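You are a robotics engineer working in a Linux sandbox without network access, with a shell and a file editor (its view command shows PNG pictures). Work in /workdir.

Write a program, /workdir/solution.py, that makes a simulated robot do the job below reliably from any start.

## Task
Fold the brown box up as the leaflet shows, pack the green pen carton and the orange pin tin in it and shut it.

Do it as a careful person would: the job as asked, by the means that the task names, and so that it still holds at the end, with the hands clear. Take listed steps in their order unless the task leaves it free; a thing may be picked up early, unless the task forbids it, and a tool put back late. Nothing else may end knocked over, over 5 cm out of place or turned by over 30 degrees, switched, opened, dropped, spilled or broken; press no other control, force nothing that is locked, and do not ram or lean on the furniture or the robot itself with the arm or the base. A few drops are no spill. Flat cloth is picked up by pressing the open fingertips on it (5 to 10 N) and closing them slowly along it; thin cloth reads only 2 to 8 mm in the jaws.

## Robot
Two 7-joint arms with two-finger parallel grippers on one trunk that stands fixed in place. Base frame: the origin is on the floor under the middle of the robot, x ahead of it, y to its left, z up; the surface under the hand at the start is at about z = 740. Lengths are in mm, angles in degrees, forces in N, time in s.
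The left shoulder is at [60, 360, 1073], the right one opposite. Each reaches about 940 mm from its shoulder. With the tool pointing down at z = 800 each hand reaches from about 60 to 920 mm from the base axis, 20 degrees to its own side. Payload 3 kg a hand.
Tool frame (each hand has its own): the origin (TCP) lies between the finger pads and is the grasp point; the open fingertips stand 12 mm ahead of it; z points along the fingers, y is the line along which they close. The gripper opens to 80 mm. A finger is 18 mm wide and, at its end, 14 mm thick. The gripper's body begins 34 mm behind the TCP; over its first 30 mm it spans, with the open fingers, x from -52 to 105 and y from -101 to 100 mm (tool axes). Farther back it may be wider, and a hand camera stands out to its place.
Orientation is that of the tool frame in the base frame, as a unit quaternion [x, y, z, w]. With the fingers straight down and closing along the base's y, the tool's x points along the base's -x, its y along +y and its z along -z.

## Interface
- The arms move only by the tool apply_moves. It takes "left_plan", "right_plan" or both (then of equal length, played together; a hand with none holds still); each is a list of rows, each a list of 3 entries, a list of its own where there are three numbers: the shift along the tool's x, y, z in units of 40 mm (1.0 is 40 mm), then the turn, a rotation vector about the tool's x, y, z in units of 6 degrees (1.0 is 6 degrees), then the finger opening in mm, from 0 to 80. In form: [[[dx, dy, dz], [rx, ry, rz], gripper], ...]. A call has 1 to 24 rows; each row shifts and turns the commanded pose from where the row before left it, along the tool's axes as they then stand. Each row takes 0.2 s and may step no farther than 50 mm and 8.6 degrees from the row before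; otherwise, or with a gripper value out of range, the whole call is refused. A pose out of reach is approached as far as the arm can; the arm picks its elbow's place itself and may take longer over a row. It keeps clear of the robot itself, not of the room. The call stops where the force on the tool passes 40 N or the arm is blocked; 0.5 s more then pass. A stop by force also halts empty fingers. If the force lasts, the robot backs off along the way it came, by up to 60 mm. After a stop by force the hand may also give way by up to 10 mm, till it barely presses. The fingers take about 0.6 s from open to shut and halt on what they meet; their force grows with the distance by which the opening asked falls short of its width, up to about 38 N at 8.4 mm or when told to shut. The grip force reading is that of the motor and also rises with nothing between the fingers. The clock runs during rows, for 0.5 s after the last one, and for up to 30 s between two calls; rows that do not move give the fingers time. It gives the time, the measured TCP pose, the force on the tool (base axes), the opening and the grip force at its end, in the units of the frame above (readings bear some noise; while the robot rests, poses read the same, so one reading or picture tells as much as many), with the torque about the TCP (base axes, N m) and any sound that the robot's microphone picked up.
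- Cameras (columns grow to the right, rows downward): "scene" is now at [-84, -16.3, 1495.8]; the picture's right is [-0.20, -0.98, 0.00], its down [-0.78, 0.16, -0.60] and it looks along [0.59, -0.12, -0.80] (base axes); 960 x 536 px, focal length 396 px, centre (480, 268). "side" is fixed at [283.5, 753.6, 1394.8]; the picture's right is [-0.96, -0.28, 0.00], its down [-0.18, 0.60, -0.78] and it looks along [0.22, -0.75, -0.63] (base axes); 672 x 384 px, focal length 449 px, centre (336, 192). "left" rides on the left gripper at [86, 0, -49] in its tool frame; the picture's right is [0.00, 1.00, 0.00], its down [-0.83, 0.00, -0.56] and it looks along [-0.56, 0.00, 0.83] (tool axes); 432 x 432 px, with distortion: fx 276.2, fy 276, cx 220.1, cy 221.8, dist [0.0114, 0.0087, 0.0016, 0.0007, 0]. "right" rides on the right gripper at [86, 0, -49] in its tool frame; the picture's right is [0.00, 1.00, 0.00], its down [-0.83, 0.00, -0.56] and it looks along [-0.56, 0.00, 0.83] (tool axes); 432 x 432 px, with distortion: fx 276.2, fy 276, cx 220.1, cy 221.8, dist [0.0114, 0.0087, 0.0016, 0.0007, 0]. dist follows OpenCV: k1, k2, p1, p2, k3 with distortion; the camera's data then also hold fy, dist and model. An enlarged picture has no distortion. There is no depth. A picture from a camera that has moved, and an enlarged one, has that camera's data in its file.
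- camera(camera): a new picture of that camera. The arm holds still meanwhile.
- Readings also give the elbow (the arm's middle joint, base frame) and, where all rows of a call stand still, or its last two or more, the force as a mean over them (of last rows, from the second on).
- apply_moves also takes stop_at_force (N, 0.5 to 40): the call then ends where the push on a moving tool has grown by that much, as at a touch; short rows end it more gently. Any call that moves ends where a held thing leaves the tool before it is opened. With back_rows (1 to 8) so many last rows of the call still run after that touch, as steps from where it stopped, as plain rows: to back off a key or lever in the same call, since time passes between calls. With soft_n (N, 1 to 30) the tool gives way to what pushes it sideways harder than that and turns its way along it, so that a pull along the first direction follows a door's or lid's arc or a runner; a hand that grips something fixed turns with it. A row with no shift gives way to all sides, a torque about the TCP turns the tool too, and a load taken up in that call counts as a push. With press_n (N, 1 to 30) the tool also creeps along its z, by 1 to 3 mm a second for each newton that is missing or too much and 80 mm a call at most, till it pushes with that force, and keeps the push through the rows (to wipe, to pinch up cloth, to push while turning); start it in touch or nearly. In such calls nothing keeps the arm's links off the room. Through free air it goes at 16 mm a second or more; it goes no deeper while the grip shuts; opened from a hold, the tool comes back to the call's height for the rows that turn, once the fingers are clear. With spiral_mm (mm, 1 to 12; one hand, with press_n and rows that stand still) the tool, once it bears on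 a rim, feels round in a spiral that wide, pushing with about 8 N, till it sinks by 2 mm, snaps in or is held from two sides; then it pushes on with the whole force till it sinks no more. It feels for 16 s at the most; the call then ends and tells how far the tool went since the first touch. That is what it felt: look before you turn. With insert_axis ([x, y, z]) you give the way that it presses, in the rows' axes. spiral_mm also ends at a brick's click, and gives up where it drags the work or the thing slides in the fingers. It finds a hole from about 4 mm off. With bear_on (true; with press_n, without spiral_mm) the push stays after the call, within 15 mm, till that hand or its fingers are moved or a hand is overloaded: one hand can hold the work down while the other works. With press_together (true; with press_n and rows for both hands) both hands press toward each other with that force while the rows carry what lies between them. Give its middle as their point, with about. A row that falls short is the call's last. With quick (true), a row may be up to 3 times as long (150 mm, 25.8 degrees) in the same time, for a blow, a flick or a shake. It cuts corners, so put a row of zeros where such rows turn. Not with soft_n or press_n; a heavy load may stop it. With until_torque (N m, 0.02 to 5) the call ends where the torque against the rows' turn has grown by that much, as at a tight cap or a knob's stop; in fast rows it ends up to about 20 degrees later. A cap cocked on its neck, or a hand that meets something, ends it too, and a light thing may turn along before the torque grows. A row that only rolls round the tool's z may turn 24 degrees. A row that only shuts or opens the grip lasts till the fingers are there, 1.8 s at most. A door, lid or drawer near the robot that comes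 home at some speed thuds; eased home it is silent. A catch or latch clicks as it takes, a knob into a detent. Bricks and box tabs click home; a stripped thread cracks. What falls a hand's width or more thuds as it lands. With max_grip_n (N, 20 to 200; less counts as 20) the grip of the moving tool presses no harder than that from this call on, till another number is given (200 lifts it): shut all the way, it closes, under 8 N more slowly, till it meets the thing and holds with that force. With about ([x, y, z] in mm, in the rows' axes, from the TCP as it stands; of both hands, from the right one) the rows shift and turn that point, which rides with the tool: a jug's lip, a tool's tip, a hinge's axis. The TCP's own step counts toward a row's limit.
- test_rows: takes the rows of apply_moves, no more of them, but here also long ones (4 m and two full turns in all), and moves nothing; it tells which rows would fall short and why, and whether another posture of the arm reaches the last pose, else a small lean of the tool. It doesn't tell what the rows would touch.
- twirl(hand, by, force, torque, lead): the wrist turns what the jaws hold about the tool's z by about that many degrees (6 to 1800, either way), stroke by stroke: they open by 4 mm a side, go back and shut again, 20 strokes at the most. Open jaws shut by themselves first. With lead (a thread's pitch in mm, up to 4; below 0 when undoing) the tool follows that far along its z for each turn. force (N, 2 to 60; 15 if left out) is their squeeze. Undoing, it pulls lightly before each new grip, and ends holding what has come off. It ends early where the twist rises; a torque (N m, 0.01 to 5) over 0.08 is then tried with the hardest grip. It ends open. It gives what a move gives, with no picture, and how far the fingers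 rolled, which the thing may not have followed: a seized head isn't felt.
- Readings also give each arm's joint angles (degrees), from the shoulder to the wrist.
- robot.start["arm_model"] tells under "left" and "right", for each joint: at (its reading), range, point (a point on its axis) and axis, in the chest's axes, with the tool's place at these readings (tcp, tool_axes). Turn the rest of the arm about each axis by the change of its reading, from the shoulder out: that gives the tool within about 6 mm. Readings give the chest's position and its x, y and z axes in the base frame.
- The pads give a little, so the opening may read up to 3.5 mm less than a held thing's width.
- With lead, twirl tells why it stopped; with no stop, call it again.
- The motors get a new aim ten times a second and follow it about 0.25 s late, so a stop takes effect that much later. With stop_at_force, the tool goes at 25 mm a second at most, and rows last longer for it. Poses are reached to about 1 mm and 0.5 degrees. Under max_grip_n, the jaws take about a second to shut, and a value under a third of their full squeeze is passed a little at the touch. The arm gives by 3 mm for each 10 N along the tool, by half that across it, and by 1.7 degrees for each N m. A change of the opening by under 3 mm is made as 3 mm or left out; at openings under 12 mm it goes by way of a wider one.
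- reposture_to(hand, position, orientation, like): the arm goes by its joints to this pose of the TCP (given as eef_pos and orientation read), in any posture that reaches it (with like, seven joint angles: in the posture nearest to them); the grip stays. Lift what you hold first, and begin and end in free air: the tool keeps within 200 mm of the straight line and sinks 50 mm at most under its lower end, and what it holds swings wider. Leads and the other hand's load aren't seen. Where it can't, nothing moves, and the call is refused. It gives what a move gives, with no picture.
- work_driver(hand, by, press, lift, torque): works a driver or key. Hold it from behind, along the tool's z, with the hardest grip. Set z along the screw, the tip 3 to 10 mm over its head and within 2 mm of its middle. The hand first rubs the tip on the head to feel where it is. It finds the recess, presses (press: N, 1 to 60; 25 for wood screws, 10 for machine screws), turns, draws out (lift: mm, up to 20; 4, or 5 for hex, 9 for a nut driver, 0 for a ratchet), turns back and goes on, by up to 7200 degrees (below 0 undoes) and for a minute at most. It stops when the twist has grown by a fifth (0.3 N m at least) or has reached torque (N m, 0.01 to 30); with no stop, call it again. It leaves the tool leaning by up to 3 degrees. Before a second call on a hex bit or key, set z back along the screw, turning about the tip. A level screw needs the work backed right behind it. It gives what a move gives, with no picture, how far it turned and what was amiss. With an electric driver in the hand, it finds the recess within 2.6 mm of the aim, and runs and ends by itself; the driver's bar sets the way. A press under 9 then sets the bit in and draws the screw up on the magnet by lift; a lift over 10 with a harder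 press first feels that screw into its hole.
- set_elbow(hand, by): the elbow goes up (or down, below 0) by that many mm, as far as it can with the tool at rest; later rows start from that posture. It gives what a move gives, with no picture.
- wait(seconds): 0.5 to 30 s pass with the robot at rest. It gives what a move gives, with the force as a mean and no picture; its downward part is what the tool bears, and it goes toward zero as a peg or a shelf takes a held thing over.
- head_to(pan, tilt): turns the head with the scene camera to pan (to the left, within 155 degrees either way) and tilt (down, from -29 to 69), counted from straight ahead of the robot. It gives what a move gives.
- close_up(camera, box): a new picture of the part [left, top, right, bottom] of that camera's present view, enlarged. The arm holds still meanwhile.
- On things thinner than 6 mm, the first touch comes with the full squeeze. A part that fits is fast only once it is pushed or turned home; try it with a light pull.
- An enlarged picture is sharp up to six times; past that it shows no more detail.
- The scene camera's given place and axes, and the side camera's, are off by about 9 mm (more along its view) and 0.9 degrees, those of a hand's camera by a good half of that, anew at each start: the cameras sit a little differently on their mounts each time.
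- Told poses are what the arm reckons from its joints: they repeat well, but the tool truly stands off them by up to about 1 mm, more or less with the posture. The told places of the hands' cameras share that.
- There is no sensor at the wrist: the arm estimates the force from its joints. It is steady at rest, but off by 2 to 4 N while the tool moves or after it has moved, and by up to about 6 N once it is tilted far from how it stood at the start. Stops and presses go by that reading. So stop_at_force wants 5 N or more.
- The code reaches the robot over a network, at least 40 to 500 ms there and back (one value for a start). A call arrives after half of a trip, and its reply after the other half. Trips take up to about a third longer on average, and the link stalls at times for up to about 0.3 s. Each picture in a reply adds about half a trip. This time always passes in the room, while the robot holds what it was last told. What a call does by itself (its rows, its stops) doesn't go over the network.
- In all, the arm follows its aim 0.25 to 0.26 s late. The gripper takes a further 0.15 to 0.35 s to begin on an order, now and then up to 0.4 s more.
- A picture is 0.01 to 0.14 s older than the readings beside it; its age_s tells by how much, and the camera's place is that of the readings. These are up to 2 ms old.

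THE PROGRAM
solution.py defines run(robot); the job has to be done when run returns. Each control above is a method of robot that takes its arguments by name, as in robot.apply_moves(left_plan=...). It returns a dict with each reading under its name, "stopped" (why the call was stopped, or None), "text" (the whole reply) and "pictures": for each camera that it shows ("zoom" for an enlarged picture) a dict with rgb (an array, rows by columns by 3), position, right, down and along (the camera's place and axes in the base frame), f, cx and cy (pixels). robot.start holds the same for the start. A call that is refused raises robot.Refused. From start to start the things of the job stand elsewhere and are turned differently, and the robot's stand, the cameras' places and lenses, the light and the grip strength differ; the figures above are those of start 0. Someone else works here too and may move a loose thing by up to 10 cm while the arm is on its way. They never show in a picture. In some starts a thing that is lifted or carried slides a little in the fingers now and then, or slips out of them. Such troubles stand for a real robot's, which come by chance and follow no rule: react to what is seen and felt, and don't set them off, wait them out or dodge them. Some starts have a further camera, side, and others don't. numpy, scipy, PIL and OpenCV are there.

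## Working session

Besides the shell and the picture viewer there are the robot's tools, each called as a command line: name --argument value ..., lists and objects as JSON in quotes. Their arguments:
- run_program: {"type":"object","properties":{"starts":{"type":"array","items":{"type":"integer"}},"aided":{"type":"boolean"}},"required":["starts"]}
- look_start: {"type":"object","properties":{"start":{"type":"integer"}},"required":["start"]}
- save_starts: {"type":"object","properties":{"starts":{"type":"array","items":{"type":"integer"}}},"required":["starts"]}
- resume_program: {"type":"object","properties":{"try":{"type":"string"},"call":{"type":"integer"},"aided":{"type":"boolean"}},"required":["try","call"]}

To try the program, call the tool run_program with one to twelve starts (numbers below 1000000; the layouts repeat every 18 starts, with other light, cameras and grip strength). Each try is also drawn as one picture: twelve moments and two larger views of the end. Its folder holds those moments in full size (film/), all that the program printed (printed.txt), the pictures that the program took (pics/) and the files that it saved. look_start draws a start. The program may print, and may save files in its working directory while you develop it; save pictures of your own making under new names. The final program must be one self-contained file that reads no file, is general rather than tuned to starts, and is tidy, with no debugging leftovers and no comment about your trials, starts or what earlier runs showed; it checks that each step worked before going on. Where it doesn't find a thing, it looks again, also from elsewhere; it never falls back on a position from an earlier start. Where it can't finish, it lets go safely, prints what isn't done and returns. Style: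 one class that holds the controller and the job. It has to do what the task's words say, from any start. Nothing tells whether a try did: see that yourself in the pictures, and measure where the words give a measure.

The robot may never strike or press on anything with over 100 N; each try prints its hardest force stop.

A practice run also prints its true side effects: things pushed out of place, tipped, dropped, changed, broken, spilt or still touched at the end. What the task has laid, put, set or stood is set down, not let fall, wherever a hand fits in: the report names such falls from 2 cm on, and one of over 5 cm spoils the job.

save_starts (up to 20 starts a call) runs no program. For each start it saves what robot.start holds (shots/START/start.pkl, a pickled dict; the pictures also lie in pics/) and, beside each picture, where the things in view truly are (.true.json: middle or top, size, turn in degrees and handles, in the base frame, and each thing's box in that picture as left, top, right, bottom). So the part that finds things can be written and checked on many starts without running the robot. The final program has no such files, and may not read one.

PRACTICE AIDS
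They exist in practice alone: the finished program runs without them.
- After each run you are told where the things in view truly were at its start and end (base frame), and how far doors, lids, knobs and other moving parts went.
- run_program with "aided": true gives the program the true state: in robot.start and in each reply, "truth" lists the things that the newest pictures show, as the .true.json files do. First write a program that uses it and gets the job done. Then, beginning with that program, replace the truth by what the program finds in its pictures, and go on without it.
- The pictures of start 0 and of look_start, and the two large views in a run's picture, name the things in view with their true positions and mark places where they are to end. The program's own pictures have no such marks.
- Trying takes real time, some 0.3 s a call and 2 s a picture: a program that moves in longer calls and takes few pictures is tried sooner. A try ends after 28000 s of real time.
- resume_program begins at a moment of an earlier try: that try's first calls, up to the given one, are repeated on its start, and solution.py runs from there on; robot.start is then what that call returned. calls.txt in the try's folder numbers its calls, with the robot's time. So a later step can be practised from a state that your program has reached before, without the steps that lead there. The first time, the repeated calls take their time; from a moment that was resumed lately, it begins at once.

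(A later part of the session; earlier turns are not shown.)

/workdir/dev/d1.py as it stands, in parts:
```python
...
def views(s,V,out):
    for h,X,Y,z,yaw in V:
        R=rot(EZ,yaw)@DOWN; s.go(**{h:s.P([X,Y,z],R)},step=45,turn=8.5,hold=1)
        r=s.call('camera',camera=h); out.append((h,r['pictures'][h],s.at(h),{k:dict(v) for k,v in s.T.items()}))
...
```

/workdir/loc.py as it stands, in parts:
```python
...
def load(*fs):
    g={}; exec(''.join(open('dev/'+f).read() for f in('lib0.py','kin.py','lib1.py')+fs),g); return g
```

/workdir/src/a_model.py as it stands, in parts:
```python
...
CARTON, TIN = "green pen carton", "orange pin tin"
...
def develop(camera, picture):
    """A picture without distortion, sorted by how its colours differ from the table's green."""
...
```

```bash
MAP_POINTS = MAP_CORNER + CELL * np.stack(np.meshgrid(np.arange(310), np.arange(470)), -1)
PLACES = np.array(list(product(range(270, 721, 10), range(-240, 361, 10), range(-30, 31, 6))), float)


def cells(points):
    return (np.asarray(points)[..., :2] - MAP_CORNER) / CELL


def empty_map():
    return np.zeros(MAP_POINTS.shape[:2], np.uint8)


def distance_to(mask):
    """For each cell of the map, the distance to the marked area; below zero within it."""
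    mask = mask.astype(bool)
    return CELL * (distance_transform_edt(~mask) - distance_transform_edt(mask))


def least(distances, places, points):
    """For each place of a thing, the least value of a distance map at the thing's points."""
    return sample(distances, cells(spread(places, points))).min(-1)


def reach_margin(hand, wrists):
    distance = np.linalg.norm(wrists - SHOULDER[hand], axis=-1)
    return np.minimum(distance - REACH[0], REACH[1] - distance) / 2

E
cat > src/b_move.py <<'E'

class BoxJob:
    """The controller and the job.

    A move that is stopped raises InterruptedError, upon which the step is tried afresh from what is
    then seen. RuntimeError ends the job.
    """

    def __init__(self, robot):
        self.robot = robot
        self.now = robot.start
        self.aim = {hand: self.tcp(hand) for hand in HANDS}
        self.opening = dict.fromkeys(HANDS, 80.0)
        self.working = set()
        self.clicks = 0
        self.mount = {camera: np.zeros(6) for camera in ("scene", *HANDS)}
        self.place = np.zeros(3)
        self.angle = {name: 0.0 for name in PANELS if name != "floor"}
        self.goods = {}
        self.clear = self.support = None

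    # ------------------------------------------------------------ moving

    def call(self, control, **arguments):
        self.now = getattr(self.robot, control)(**arguments)
        self.clicks += self.now["text"].count("click")
        return self.now

    def wait(self, seconds):
        self.call("wait", seconds=seconds)

    def tcp(self, hand):
        return pose(self.now[f"{hand}_eef_pos"], Rotation.from_quat(self.now[f"{hand}_orientation"]).as_matrix())

    def at(self, position, turn, place=None):
        """The TCP's pose that has the fingertips at a position in the box's frame, or in that of a place."""
        return frame(self.place if place is None else place) @ pose(position - TIP * turn[:, 2], turn)

    def tip(self, hand, measured=False):
        """Where in the box's frame the fingertips are told to be, or are, and how the hand is turned."""
        tool = np.linalg.inv(frame(self.place)) @ (self.tcp(hand) if measured else self.aim[hand])
        return tool[:3, 3] + TIP * tool[:3, 2], tool[:3, :3]

    def play(self, paths, step=30.0, turn=7.0, hold=0, feel=None):
        """Moves hands through their poses together; with feel (N), tells whether a touch ended it."""
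        marks = {hand: [self.aim[hand]] for hand in paths}
        for goals in zip(*paths.values()):
            legs = [(marks[hand][-1], goal) for hand, goal in zip(paths, goals)]
            count = int(np.ceil(max(1, np.max([np.divide(apart(*leg), (step, turn)) for leg in legs]) - 1e-6)))
            for hand, leg in zip(paths, legs):
                marks[hand] += [between(*leg, (i + 1) / count) for i in range(count)]
        rows = {}
        for hand, poses in marks.items():
            poses += poses[-1:] * hold
            shifts = [np.linalg.inv(a) @ b for a, b in zip(poses, poses[1:])]
            rows[f"{hand}_plan"] = [[(shift[:3, 3] / 40).tolist(),
                                     (Rotation.from_matrix(shift[:3, :3]).as_rotvec(degrees=True) / 6).tolist(),
                                     float(self.opening[hand])] for shift in shifts]
        for first in range(0, len(shifts), 24):
            arguments = {name: plan[first:first + 24] for name, plan in rows.items()}
            stopped = self.call("apply_moves", **arguments, **({"stop_at_force": feel} if feel else {}))["stopped"]
            if stopped:
                self.aim = {hand: self.tcp(hand) for hand in HANDS}
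                if feel:
                    return True
                raise InterruptedError(stopped)
        self.aim.update({hand: poses[-1] for hand, poses in marks.items()})
        return False

    def move(self, hand, *poses, opening=None, **how):
        if opening is not None:
            self.opening[hand] = opening
        return self.play({hand: poses or [self.aim[hand]]}, **how)

    def grip(self, hand, opening):
        opens = opening > self.opening[hand]
        self.move(hand, opening=opening, hold=4)
        if opens:
            self.aim[hand] = self.tcp(hand)

    def rise(self, hand, height=90.0):
        position, turn = self.tip(hand)
        if position[2] < height - 1:
            self.move(hand, self.at([*position[:2], height], turn), step=25)
        if apart(self.aim[hand], self.tcp(hand))[0] > 2.5:
            self.aim[hand] = self.tcp(hand)

    def hop(self, hand, position, turn, opening=None, over=85.0, place=None):
        """Up, across and down to a position. A hand that comes from its parking place sets its elbow out."""
        if hand not in self.working:
            above = self.at([*position[:2], max(position[2], 200)], turn, place)
            self.move(hand, above, step=45, turn=8.5)
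            self.set_elbow(hand, above)
            self.working.add(hand)
        self.rise(hand, over)
        self.move(hand, self.at([*position[:2], max(position[2], over)], turn, place), self.at(position, turn, place),
                  opening=opening, step=40, turn=8.5)

    def set_elbow(self, hand, goal):
        """Takes the posture with the elbow outward, which leaves the other arm the most room."""
        x, y = goal[:2, 3] - SHOULDER[hand]
        bearing = -OUTWARD[hand] * np.degrees(np.arctan2(y, x))
        yaw = -OUTWARD[hand] * np.degrees(np.arctan2(-goal[1, 0], -goal[0, 0]))
        joints = np.array([np.interp(np.hypot(x, y), ELBOW_OUT_AT, ends) for ends in ELBOW_OUT.T])
        joints[[0, 6]] += bearing, bearing - yaw
        with suppress(self.robot.Refused):
            self.call("reposture_to", hand=hand, position=goal[:3, 3].tolist(), like=joints.tolist(),
                      orientation=Rotation.from_matrix(goal[:3, :3]).as_quat().tolist())
        self.aim[hand] = self.tcp(hand)

    def park(self, *hands):
        hands = [hand for hand in hands if apart(self.aim[hand], PARKED[hand])[0] > 20]
        for hand in hands:
            self.rise(hand, 200)
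            self.working.discard(hand)
        if hands:
            self.play({hand: [PARKED[hand]] for hand in hands}, step=45, turn=8.5)

    def withdraw(self):
        """Lets go, and draws both hands back along their fingers and away."""
        for hand in sorted(self.working, reverse=True):
            with suppress(InterruptedError):
                self.grip(hand, min(80, max(self.opening[hand], self.now[f"{hand}_opening"] + 16)))
            with suppress(InterruptedError):
                self.move(hand, self.aim[hand] @ pose([0, 0, -60]), step=12)
        for hand in HANDS:
            with suppress(InterruptedError):
                self.park(hand)

    def touch(self, hand, height):
        """Lowers the fingertips onto what is expected at this height, and tells where they meet it."""
        position, turn = self.tip(hand)
        depths = (4, 2.8, 1.7, 0.7, -0.3, -1.3, -2.3)
        self.move(hand, *(self.at([*position[:2], height + depth], turn) for depth in depths), step=8)
        return self.tip(hand, measured=True)[0][2]

    def hold(self, hand, position, turn, opening=80, depth=6.5, over=85.0):
        """Holds the card down with the fingertips, by aiming this far below the touch."""
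        self.hop(hand, position + 10 * EZ, turn, opening, over)
        self.move(hand, self.at([*position[:2], self.touch(hand, position[2]) - depth], turn), step=1.2)

E
cat > src/c_see.py <<'E'
    # ------------------------------------------------------------ seeing

    def picture(self, camera):
        return develop(camera, self.call("camera", camera=camera)["pictures"][camera])

    def camera_pose(self, view):
        mount = self.mount[view.camera]
        return view.pose @ pose(mount[:3], rot(mount[3:], 1))

    def project(self, view, points):
        camera = self.camera_pose(view)
        rays = (points - camera[:3, 3]) @ camera[:3, :3] @ view.lens.T
        return rays[..., :2] / np.maximum(rays[..., 2:], 20)

    def from_above(self, view, image):
        """An image as it falls on the map of the table."""
        pixels = self.project(view, np.dstack([MAP_POINTS, empty_map() + TABLE])).astype(np.float32)
        return cv2.remap(image.astype(np.float32), pixels[..., 0], pixels[..., 1], cv2.INTER_LINEAR)

    def silhouette(self, view):
        canvas = np.zeros(view.card.shape, np.uint8)
        for name, transform in panel_frames(self.place, self.angle).items():
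            paint(canvas, self.project(view, carried(transform, PANELS[name].solid)))
        return canvas

    def rims(self, view, names):
        """Points on these panels' rims: their panel, their place on it, their pixel and its outward normal."""
        frames, found = panel_frames(self.place, self.angle), []
        for name in names:
            points, along, outward = PANELS[name].rim.transpose(1, 0, 2)
            middle, ahead, beyond, above = (self.project(view, carried(frames[name], points + shift))
                                            for shift in (0, along, outward, EZ))
            normals = (ahead - middle)[:, ::-1] * (1, -1)
            normals *= (np.sign(((beyond - middle) * normals).sum(1)) / (np.hypot(*normals.T) + 1e-9))[:, None]
            points = points + np.sign(((above - middle) * normals).sum(1))[:, None] * CARD / 2 * EZ
            pixels = self.project(view, carried(frames[name], points))
            shown = np.all((pixels > 5) & (pixels < np.array(view.card.shape[::-1]) - 6), 1)
            found.append([part[shown] for part in (np.full(len(points), list(PANELS).index(name)),
                                                   points, pixels, normals)])
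        return [np.concatenate(parts) for parts in zip(*found)]

    def contour(self, view):
        """Those rim points that lie on the box's silhouette."""
        rims, covered = self.rims(view, PANELS), self.silhouette(view)
        outer = sum(sample(covered, rims[2] + out * rims[3]) for out in (2.5, 5)) < 0.5
        return [part[outer] for part in rims]

    def likeness(self, view, names=()):
        """How well the model covers the brown in a picture, and these panels' rims lie on edges."""
        score = float((self.silhouette(view) * view.vote).sum())
        if names:
            _, _, pixels, normals = self.rims(view, names)
            contrast = abs(sample(view.light, pixels + 3 * normals) - sample(view.light, pixels - 3 * normals))
            score += 60 * np.minimum(contrast, 0.4).sum()
        return score

    def scan(self, view, names):
        """Tries every angle of each of these panels and keeps the best."""
        for name in names:
            scores = {}
            for angle in range(-9 if "ear" in name else 0, 136, 3):
                self.angle[name] = float(angle)
                scores[float(angle)] = self.likeness(view, [name])
            self.angle[name] = max(scores, key=scores.get)

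    def climb(self, view):
        """Shifts and turns the model while that makes it cover the brown better."""
        best = self.likeness(view)
        for size in (16, 6):
            improved = True
            while improved:
                improved = False
                for step in np.vstack([np.eye(3), -np.eye(3)]) * (size, size, size / 4):
                    self.place = self.place + step
                    score = self.likeness(view)
                    if score > best:
                        best, improved = score, True
                    else:
                        self.place = self.place - step

    def fit(self, views, cameras=()):
        """Fits the box's place, its bent creases and these cameras' mounts to the card's edges."""
        bent = [name for name, angle in self.angle.items() if angle]
        values = np.concatenate([self.place, [self.angle[name] for name in bent], *map(self.mount.get, cameras)])
        expected = np.append(values[:3 + len(bent)], np.zeros(6 * len(cameras)))
        trust = 1 / np.array([200, 200, 60] + [4] * len(bent) + [6, 6, 9, 0.6, 0.6, 0.6] * len(cameras)) ** 2

        def adopt(values):
            self.place = values[:3]
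            self.angle.update(zip(bent, values[3:]))
            self.mount.update(zip(cameras, values[3 + len(bent):].reshape(-1, 6)))

        def errors(values):
            adopt(values)
            frames, result = panel_frames(self.place, self.angle), []
            frames = np.array([frames[name] for name in PANELS])
            for view, owners, points, pixels, normals in edges:
                points = np.einsum("nij,nj->ni", frames[owners, :3, :3], points) + frames[owners, :3, 3]
                result.append(((self.project(view, points) - pixels) * normals).sum(1))
            return np.concatenate(result)

        for reach in (30, 20, 12, 8, 5, 4) if cameras else (14, 9, 6, 4, 4):
            edges = []
            for view in views:
                owners, points, pixels, normals = self.contour(view)
                offsets, found = card_edges(view, pixels, normals, reach)
                edges.append((view, owners[found], points[found], (pixels + offsets[:, None] * normals)[found],
                              normals[found]))
            error, change = errors(values), np.zeros(len(values))
            slopes = np.array([(errors(values + 0.02 * unit) - error) / 0.02 for unit in np.eye(len(values))])
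            for _ in range(8):
                weighted = slopes / (2 + 2 * (6 * (error + change @ slopes) / reach) ** 2) ** 2
                change = -np.linalg.solve(weighted @ slopes.T + np.diag(trust),
                                          weighted @ error + trust * (values - expected))
            values = values + change
            adopt(values)

    def agrees(self, view):
        """Whether card lies just inside the model's silhouette and none just outside, where that can be seen."""
        _, _, pixels, normals = self.contour(view)
        inside, outside = (sample(view.vote, pixels + out * normals) for out in (-3, 3))
        right, wrong = ((inside > 0.5) & (outside < 0)).sum(), ((inside < -0.7) | (outside > 0.7)).sum()
        return right > 25 and wrong < 0.2 * right

    def match(self, view, names=()):
        """Brings the model into line with a picture, after these panels were worked on."""
        self.scan(view, names)
        self.climb(view)
        self.scan(view, names)
        self.fit([view])
        return self.agrees(view)

    def search(self, view):
        """Looks for the box, as it is now folded, all over the table."""
        votes, best = self.from_above(view, view.vote), (0, None)
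        middle = np.array([450.0, 100.0])
        column, row = cells(middle).astype(int)
        for yaw in range(-180, 180, 5):
            self.place = np.array([*middle, yaw])
            shape = self.from_above(view, self.silhouette(view))
            kernel = np.pad(2 * shape - cv2.dilate(shape, np.ones((13, 13))), 125)[row:row + 251, column:column + 251]
            scores = cv2.filter2D(votes, -1, kernel, borderType=cv2.BORDER_CONSTANT)
            if scores.max() > best[0]:
                best = scores.max(), np.array([*MAP_POINTS.reshape(-1, 2)[scores.argmax()], yaw])
        if best[1] is not None:
            self.place = best[1]
        return best[1] is not None and self.match(view)

    def overview(self, pan=5):
        """A picture of the whole table, with the arms out of the way."""
        self.park(*HANDS)
        self.call("head_to", pan=pan, tilt=53)
        return self.picture("scene")

    def view_from(self, hand, position, turn, place=None):
        self.hop(hand, np.array(position, float), turn, over=position[2], place=place)
        return self.picture(hand)

    def look(self, hand, *names):
        """Measures the box with a hand's camera; if it isn't as expected, looks for it from afar first."""
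        stand = (0, -90, 200) if hand == "right" else (0, 290 if self.angle["left back ear"] > 45 else 200, 200)
        for pan in (5, -15, 25, None):
            place, angles = self.place, dict(self.angle)
            if self.match(self.view_from(hand, stand, ACROSS[hand]), names):
                return
            self.place, self.angle = place, angles
            if pan is not None:
                view = self.overview(pan)
                if not self.match(view, names) and not self.search(view):
                    self.place, self.angle = place, angles
        raise RuntimeError("the box can't be made out")

    def find_blank(self):
        """Finds the flat blank, and from its outline learns how the three cameras sit on their mounts."""
        for pan in (5, -15, 25, 5):
            self.mount = {camera: np.zeros(6) for camera in self.mount}
            views = [self.overview(pan)]
            if not self.search(views[0]):
                continue
            for hand, side in OUTWARD.items():
                for x, y, height, yaw in ((0, 165, 260, 90), (30, 95, 160, 90), (-50, 60, 200, 0)):
                    views.append(self.view_from(hand, (x, 68 + side * y, height), rot(EZ, -side * yaw) @ ALONG))
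                self.park(hand)
            self.climb(views[-3])
            self.fit(views, list(self.mount))
            if all(map(self.agrees, views)):
                return
        raise RuntimeError("the blank can't be found")

    def spot(self, view, name):
        """The place of one of the goods in a picture, or None, and whether its whole outline fits there."""
        camera, solid = self.camera_pose(view), GOODS[name].solid
        mask = cv2.morphologyEx(view.masks[name].astype(np.uint8), cv2.MORPH_CLOSE, np.ones((5, 5)))
        fan = np.array([(rot(EZ, angle) @ EX)[:2] for angle in range(0, 360, 10)]).T
        best = (np.inf, None)
        for blob in sorted(cv2.findContours(mask, cv2.RETR_EXTERNAL, cv2.CHAIN_APPROX_NONE)[0], key=len)[-8:]:
            pixels = blob[:, 0].astype(float)
            rays = np.c_[pixels, np.ones(len(pixels))] @ np.linalg.inv(view.lens).T @ camera[:3, :3].T
            depths = (TABLE + 12 - camera[2, 3]) / np.minimum(rays[:, 2], -0.05)
            middle, size, yaw = cv2.minAreaRect((camera[:3, 3] + depths[:, None] * rays)[:, :2].astype(np.float32))
            if min(size) < 15 or max(size) > 190 or sample(self.support, cells([middle]))[0] < -30:
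                continue
            extent, scale = (pixels @ fan).max(0) + 0.3, depths.mean() / view.lens[0, 0]
            result = least_squares(
                lambda place: (self.project(view, carried(frame(place, 1), solid)) @ fan).max(0) - extent,
                [*middle, yaw + 90 * (size[0] < size[1])], loss="soft_l1", max_nfev=30)
            misfit = np.sqrt(np.mean(result.fun ** 2)) * scale / (1.5 + scale)
            if misfit < best[0]:
                best = misfit, result.x
        return best[1], best[0] < 1

    def survey(self):
        """Maps the table top and what stands on it, and finds the goods."""
        view = self.overview()
        table = (self.from_above(view, view.table) > 0.5).astype(np.uint8)
        own = self.from_above(view, self.silhouette(view)) > 0.5
        _, labels, stats, _ = cv2.connectedComponentsWithStats(cv2.morphologyEx(table, cv2.MORPH_OPEN, np.ones((5, 5))))
        large = [label for label in range(1, len(stats)) if stats[label, cv2.CC_STAT_AREA] > 1500]
        if not large:
            raise RuntimeError("the table can't be made out")
        top = paint(empty_map(), np.argwhere(np.isin(labels, large))[:, ::-1])
        self.support = -distance_to(top)
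        for name in GOODS:
            place, _ = self.spot(view, name)
            if place is not None:
                self.goods[name] = place
                shape = paint(np.zeros(view.card.shape, np.uint8),
                              self.project(view, carried(frame(place), GOODS[name].solid)))
                own |= self.from_above(view, shape) > 0.5
        others = (self.support > 9) & (table == 0) & (distance_to(own) > 12)
        self.clear = distance_to(cv2.morphologyEx(others.astype(np.uint8), cv2.MORPH_OPEN, np.ones((3, 3))))

E
cat > t_vis.py <<'E'
import pickle,sys,time,numpy as np,cv2
from v1 import truth_pose
exec(''.join(open('src/'+f).read() for f in('a_model.py','b_move.py','c_see.py')))
np.set_printoptions(precision=1,suppress=True,linewidth=200)
class Fake:
    def __init__(s): s.start=pickle.load(open('shots/0/start.pkl','rb'))
def overlay(j,v,rgb):
    im=rgb.copy()
    for p in j.rims(v,PANELS)[2]: cv2.circle(im,tuple(np.round(p).astype(int)),0,(0,0,255),1)
    for p in j.contour(v)[2]: cv2.circle(im,tuple(np.round(p).astype(int)),1,(255,0,0),1)
    return im
if __name__=='__main__':
  for st in(2,6,9):
    j=BoxJob(Fake()); D=pickle.load(open(f'runs/048_start{st}/views.pkl','rb')); V=[develop(c,p) for c,p,_,_ in D]; tr=D[0][3]; tp=truth_pose(tr)
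    t=time.time(); ok=j.search(V[0]); print(st,ok,j.place-tp,'%.1fs'%(time.time()-t))
    j.climb(V[1]); print(j.place-tp); W=[V[i] for i in(0,1,2,4,5,6,8)]; j.fit(W,list(j.mount)); print(j.place-tp,[bool(j.agrees(v)) for v in V],j.mount)
    j.overview=lambda:V[0]; j.survey(); print({n:j.goods[n]-[*tr[n]['centre'][:2],tr[n]['yaw']] for n in GOODS})
    for v in V[1:]:
        print('   ',v.camera,[(n[:3],(p-[*tr[n]['centre'][:2],tr[n]['yaw']]),bool(ex)) for n in GOODS for p,ex in[j.spot(v,n)] if p is not None])
  ims=[]
  for run in('049','050'):
    D=pickle.load(open(f'runs/{run}_start9/views.pkl','rb')); tr={}
    for d in D: tr.update(d[3])
    tp=truth_pose(tr); A={n:tr[n]['now'] for n in j.angle}; print(tp,A)
    for c,p,_,_ in D:
        v=develop(c,p); j.place=tp+[8,-9,3]; j.angle={n:(0. if abs(a)<1 else a+3) for n,a in A.items()}
        names=['left front ear','right side'] if run=='049' else ['left back ear','right back ear']
        for n in names: j.angle[n]=0.
        t=time.time(); ok=j.match(v,names); print(c,ok,j.place-tp,{n:round(j.angle[n]-A[n]) for n in A if abs(j.angle[n]-A[n])>2},'%.1fs'%(time.time()-t),[(n[:3],(q-[*tr[n]['centre'][:2],tr[n]['yaw']]),bool(ex)) for n in GOODS for q,ex in[j.spot(v,n)] if q is not None]); ims.append(overlay(j,v,p['rgb']))
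  cv2.imwrite('m0.png',np.vstack([np.hstack(ims[i:i+4]) for i in range(0,16,4)])[...,::-1])
E
python t_vis.py 2>&1 | sed 's/array//g'
```

```text
2 True [-10.8  -9.1   0.5] 0.9s
[ 5.2  0.9 -1. ]
[0.1 1.  0.4] [True, True, True, True, True, True, True, True, True] {'scene': ([-3.1, -4.1, 12.9,  0.4, -0.3,  0.1]), 'left': ([ 0.9, -2. , -0.3,  0.4,  0.2, -0.1]), 'right': ([ 1.1, -6.4, -1.9, -0.3,  0.1, -0.2])}
{'green pen carton': ([  1.2,   1.1, 179.5]), 'orange pin tin': ([  5.8,   1. , 119.6])}
    right []
    right []
    right []
    right [('ora', ([  8. ,  -9.8, 293.7]), False)]
    left [('gre', ([  2.1,   1.1, 176. ]), True), ('ora', ([  0.4, -14.9, 311.4]), False)]
    left [('gre', ([  3. ,   1.4, 173.3]), True), ('ora', ([ -2.7, -25.4, 216. ]), False)]
    left [('gre', ([  7.4,   1.1, 151.9]), False), ('ora', ([  8.4, -23.7, 246.7]), False)]
    left []
6 True [ 3.2 -7.3  0.1] 0.9s
[ 3.2 -1.3  0.1]
[0.1 1.6 0. ] [True, True, True, True, True, True, True, True, True] {'scene': ([-2.8,  0.2, 13.6, -0.2, -0.6,  0.3]), 'left': ([-1.5,  0.7, -5.4, -0.2,  0.2, -0.4]), 'right': ([-0.3, -2.1,  8.7, -0.5,  0.5,  0.4])}
{'green pen carton': ([  3.9,   0.4, 180.4]), 'orange pin tin': ([  0.5,   2.3, 161.6])}
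    right [('gre', ([ -0.7,   2.8, 180.7]), True), ('ora', ([  0.1,   3. , 188. ]), True)]
    right []
    right [('gre', ([ 18. ,   9.2, 179.8]), False), ('ora', ([ -1.4,   9.2, 220.7]), False)]
    right [('gre', ([  3.2,  -0.9, 178.1]), False), ('ora', ([  9.5,  -0.4, 364.8]), False)]
    left [('gre', ([  2.6,  -6.8, 178. ]), False), ('ora', ([  3.7,  -6.5, 309.1]), False)]
    left [('gre', ([ 22.4, -11.6, 175.7]), False), ('ora', ([  6.2,  -9.9, 252.9]), False)]
    left [('gre', ([  2.7, -15.4, 140.3]), False), ('ora', ([  8.7,  -7.4, 299.1]), False)]
    left []
9 True [-0.7 34.7  0. ] 0.9s
[-0.7  8.7  0. ]
[0.2 0.1 0.1] [True, True, True, True, True, True, True, True, True] {'scene': ([6.6, 0. , 8.3, 0.2, 1.2, 0.1]), 'left': ([ 1.9,  8.9,  0.6,  0.3,  0. , -0.3]), 'right': ([ -1.2,   3.5, -14.5,   0.2,   0.7,  -0.1])}
{'green pen carton': ([ -0.6,   1.1, 181. ]), 'orange pin tin': ([  1.5,   0.7, -25.9])}
    right []
    right []
    right []
    right []
    left [('gre', ([ -0.7,   0.3, 178.5]), True), ('ora', ([  2.4, -15.8, -64.6]), False)]
    left [('gre', ([  0.1,   2.4, 177.3]), False), ('ora', ([  1.2, -17.7, -50.2]), False)]
    left [('gre', ([  4.6,  -0.1, 175.9]), False), ('ora', ([   3.8,  -12.1, -176.6]), False)]
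    left []
[374.4 115.5   0.3] {'front wall': 0.0, 'wall top': -0.0, 'inner wall': -0.0, 'back wall': -0.0, 'lid': 0.0, 'lid flap': 0.0, 'left side': 83.9, 'left lid wing': 0.2, 'left front ear': 89.7, 'left back ear': -7.6, 'right side': 82.0, 'right lid wing': 0.1, 'right front ear': 86.3, 'right back ear': -0.6}
right True [ 0.6  1.5 -0.1] {'left front ear': 9, 'left back ear': 3, 'right front ear': 3} 0.2s []
right True [ 0.4  1.9 -0.1] {'left back ear': 2, 'right front ear': 3} 0.2s []
right True [ 0.6  1.  -0.1] {'left back ear': 3, 'right front ear': 3} 0.2s [('gre', ([-56.8,  98.5,  36.3]), False)]
right True [ 0.3  1.5 -0.1] {'left front ear': -3, 'left back ear': 3, 'right front ear': 3} 0.2s []
right True [ 1.6  0.8 -0.2] {'left side': 3, 'left front ear': -3, 'left back ear': 3, 'right front ear': 3} 0.2s [('ora', ([ 2.3,  1.4, 35.6]), False)]
left True [-0.2  0.2 -0.1] {'right front ear': 3} 0.2s [('gre', ([  0.1,   2.6, 177.9]), True), ('ora', ([   5.1,  -24.3, -123.9]), False)]
left True [ 0.1 -0.1 -0. ] {'left front ear': -2, 'right front ear': 3} 0.2s [('gre', ([ -0.1,   1.1, 178.6]), True), ('ora', ([  2.6, -13.7, -59.1]), False)]
left True [1.  0.4 0.1] {'left front ear': 24, 'right side': 2, 'right front ear': 3} 0.2s [('gre', ([ -0.1,   1. , 177.8]), True), ('ora', ([  2.2, -15. ,  70.2]), False)]
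[459.3   0.5   0.3] {'front wall': 89.5, 'wall top': 85.4, 'inner wall': 93.8, 'back wall': -0.0, 'lid': 0.0, 'lid flap': 0.0, 'left side': 89.4, 'left lid wing': 0.2, 'left front ear': 89.6, 'left back ear': 94.7, 'right side': 91.4, 'right lid wing': 0.2, 'right front ear': 89.6, 'right back ear': 94.6}
right True [0.8 1.7 0.2] {'wall top': 3, 'inner wall': 3, 'left front ear': 3, 'right front ear': 3} 0.2s [('gre', ([ -9.8,  68.8, 202.1]), False), ('ora', ([   9.1,   26.7, -119.2]), False)]
right True [0.7 1.7 0.2] {'wall top': 3, 'inner wall': 3, 'left front ear': 3, 'right front ear': 3} 0.2s [('gre', ([-20.5,  55.5, 200.5]), False), ('ora', ([  14.3,   22.4, -134.2]), False)]
right True [0.7 1.8 0.1] {'wall top': 3, 'inner wall': 3, 'left front ear': 3, 'right front ear': 3, 'right back ear': 4} 0.2s [('gre', ([  0.9,   5.1, 182.8]), False), ('ora', ([1.1, 2.6, 6.9]), True)]
right True [0.7 2.1 0.2] {'wall top': 3, 'inner wall': 3, 'left front ear': 3, 'right front ear': 3} 0.3s []
right True [3.2 0.  0.1] {'front wall': 2, 'wall top': 4, 'inner wall': 4, 'left side': 3, 'left front ear': 3, 'left back ear': 40, 'right side': 3, 'right front ear': 3} 0.3s [('ora', ([  2.5,   0.4, -34. ]), True)]
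left True [-0.6  0.1 -0.1] {'wall top': 3, 'inner wall': 3, 'left front ear': 3, 'left back ear': -68, 'right front ear': 3} 0.2s [('gre', ([  9.4,  -9.1, 167.3]), False), ('ora', ([ -1.5,  -5.1, -29. ]), False)]
left True [0.  0.1 0. ] {'wall top': 3, 'inner wall': 3, 'left front ear': 3, 'right front ear': 3} 0.2s [('gre', ([  1.1,   1. , 177.1]), True), ('ora', ([ -1. ,  -5. , -59.1]), False)]
left True [-0.3  0.6  0. ] {'wall top': 3, 'inner wall': 3, 'left front ear': 3, 'right front ear': 3} 0.2s [('gre', ([ -0. ,   2.7, 177.5]), True), ('ora', ([-1.9, -6.1, 11. ]), False)]
```

```bash
cd /workdir; cat > t_tin.py <<'E'
from t_vis import *
ims=[]
for run,i in(('048_start2',5),('048_start2',4),('048_start6',1),('048_start6',4),('048_start9',6),('049_start9',4),('050_start9',2),('050_start9',5),('050_start9',3)):
    c,p,_,_=pickle.load(open(f'runs/{run}/views.pkl','rb'))[i]; v=develop(c,p)
    rgb=cv2.undistort(p['rgb'],v.lens,p['dist']); r,g,b=np.log(cv2.GaussianBlur(rgb.astype('f4'),(0,0),.7)+4).transpose(2,0,1); w=r-g; w-=np.median(w[v.table]); k=b-g; k-=np.median(k[v.table])
    y,x=np.median(np.argwhere(v.masks[TIN]),0).astype(int) if v.masks[TIN].sum()>50 else (150,310)
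    y=np.clip(y,50,382);x=np.clip(x,50,382); S=np.s_[y-50:y+50,x-50:x+50]
    g1=lambda a:cv2.applyColorMap(np.clip(a*255,0,255).astype('u1'),cv2.COLORMAP_TURBO)[...,::-1]
    ims.append(cv2.resize(np.vstack([rgb[S],g1(w[S]),g1(-k[S]),np.dstack([v.masks[TIN][S],v.table[S],v.card[S]]).astype('u1')*255]),None,fx=2,fy=2,interpolation=0))
    print(run,np.round(w[y-24:y+25:3,x],2).tolist(),'\n   ',np.round(k[y-24:y+25:3,x],2).tolist().__repr__()[:0])
cv2.imwrite('m1.png',np.hstack(ims+[cv2.resize(g1(np.tile(np.linspace(1,0,11)[:,None],(1,1))),(30,800),interpolation=0)])[...,::-1])
E
python t_tin.py >/dev/null
```

```text
(no output)
```

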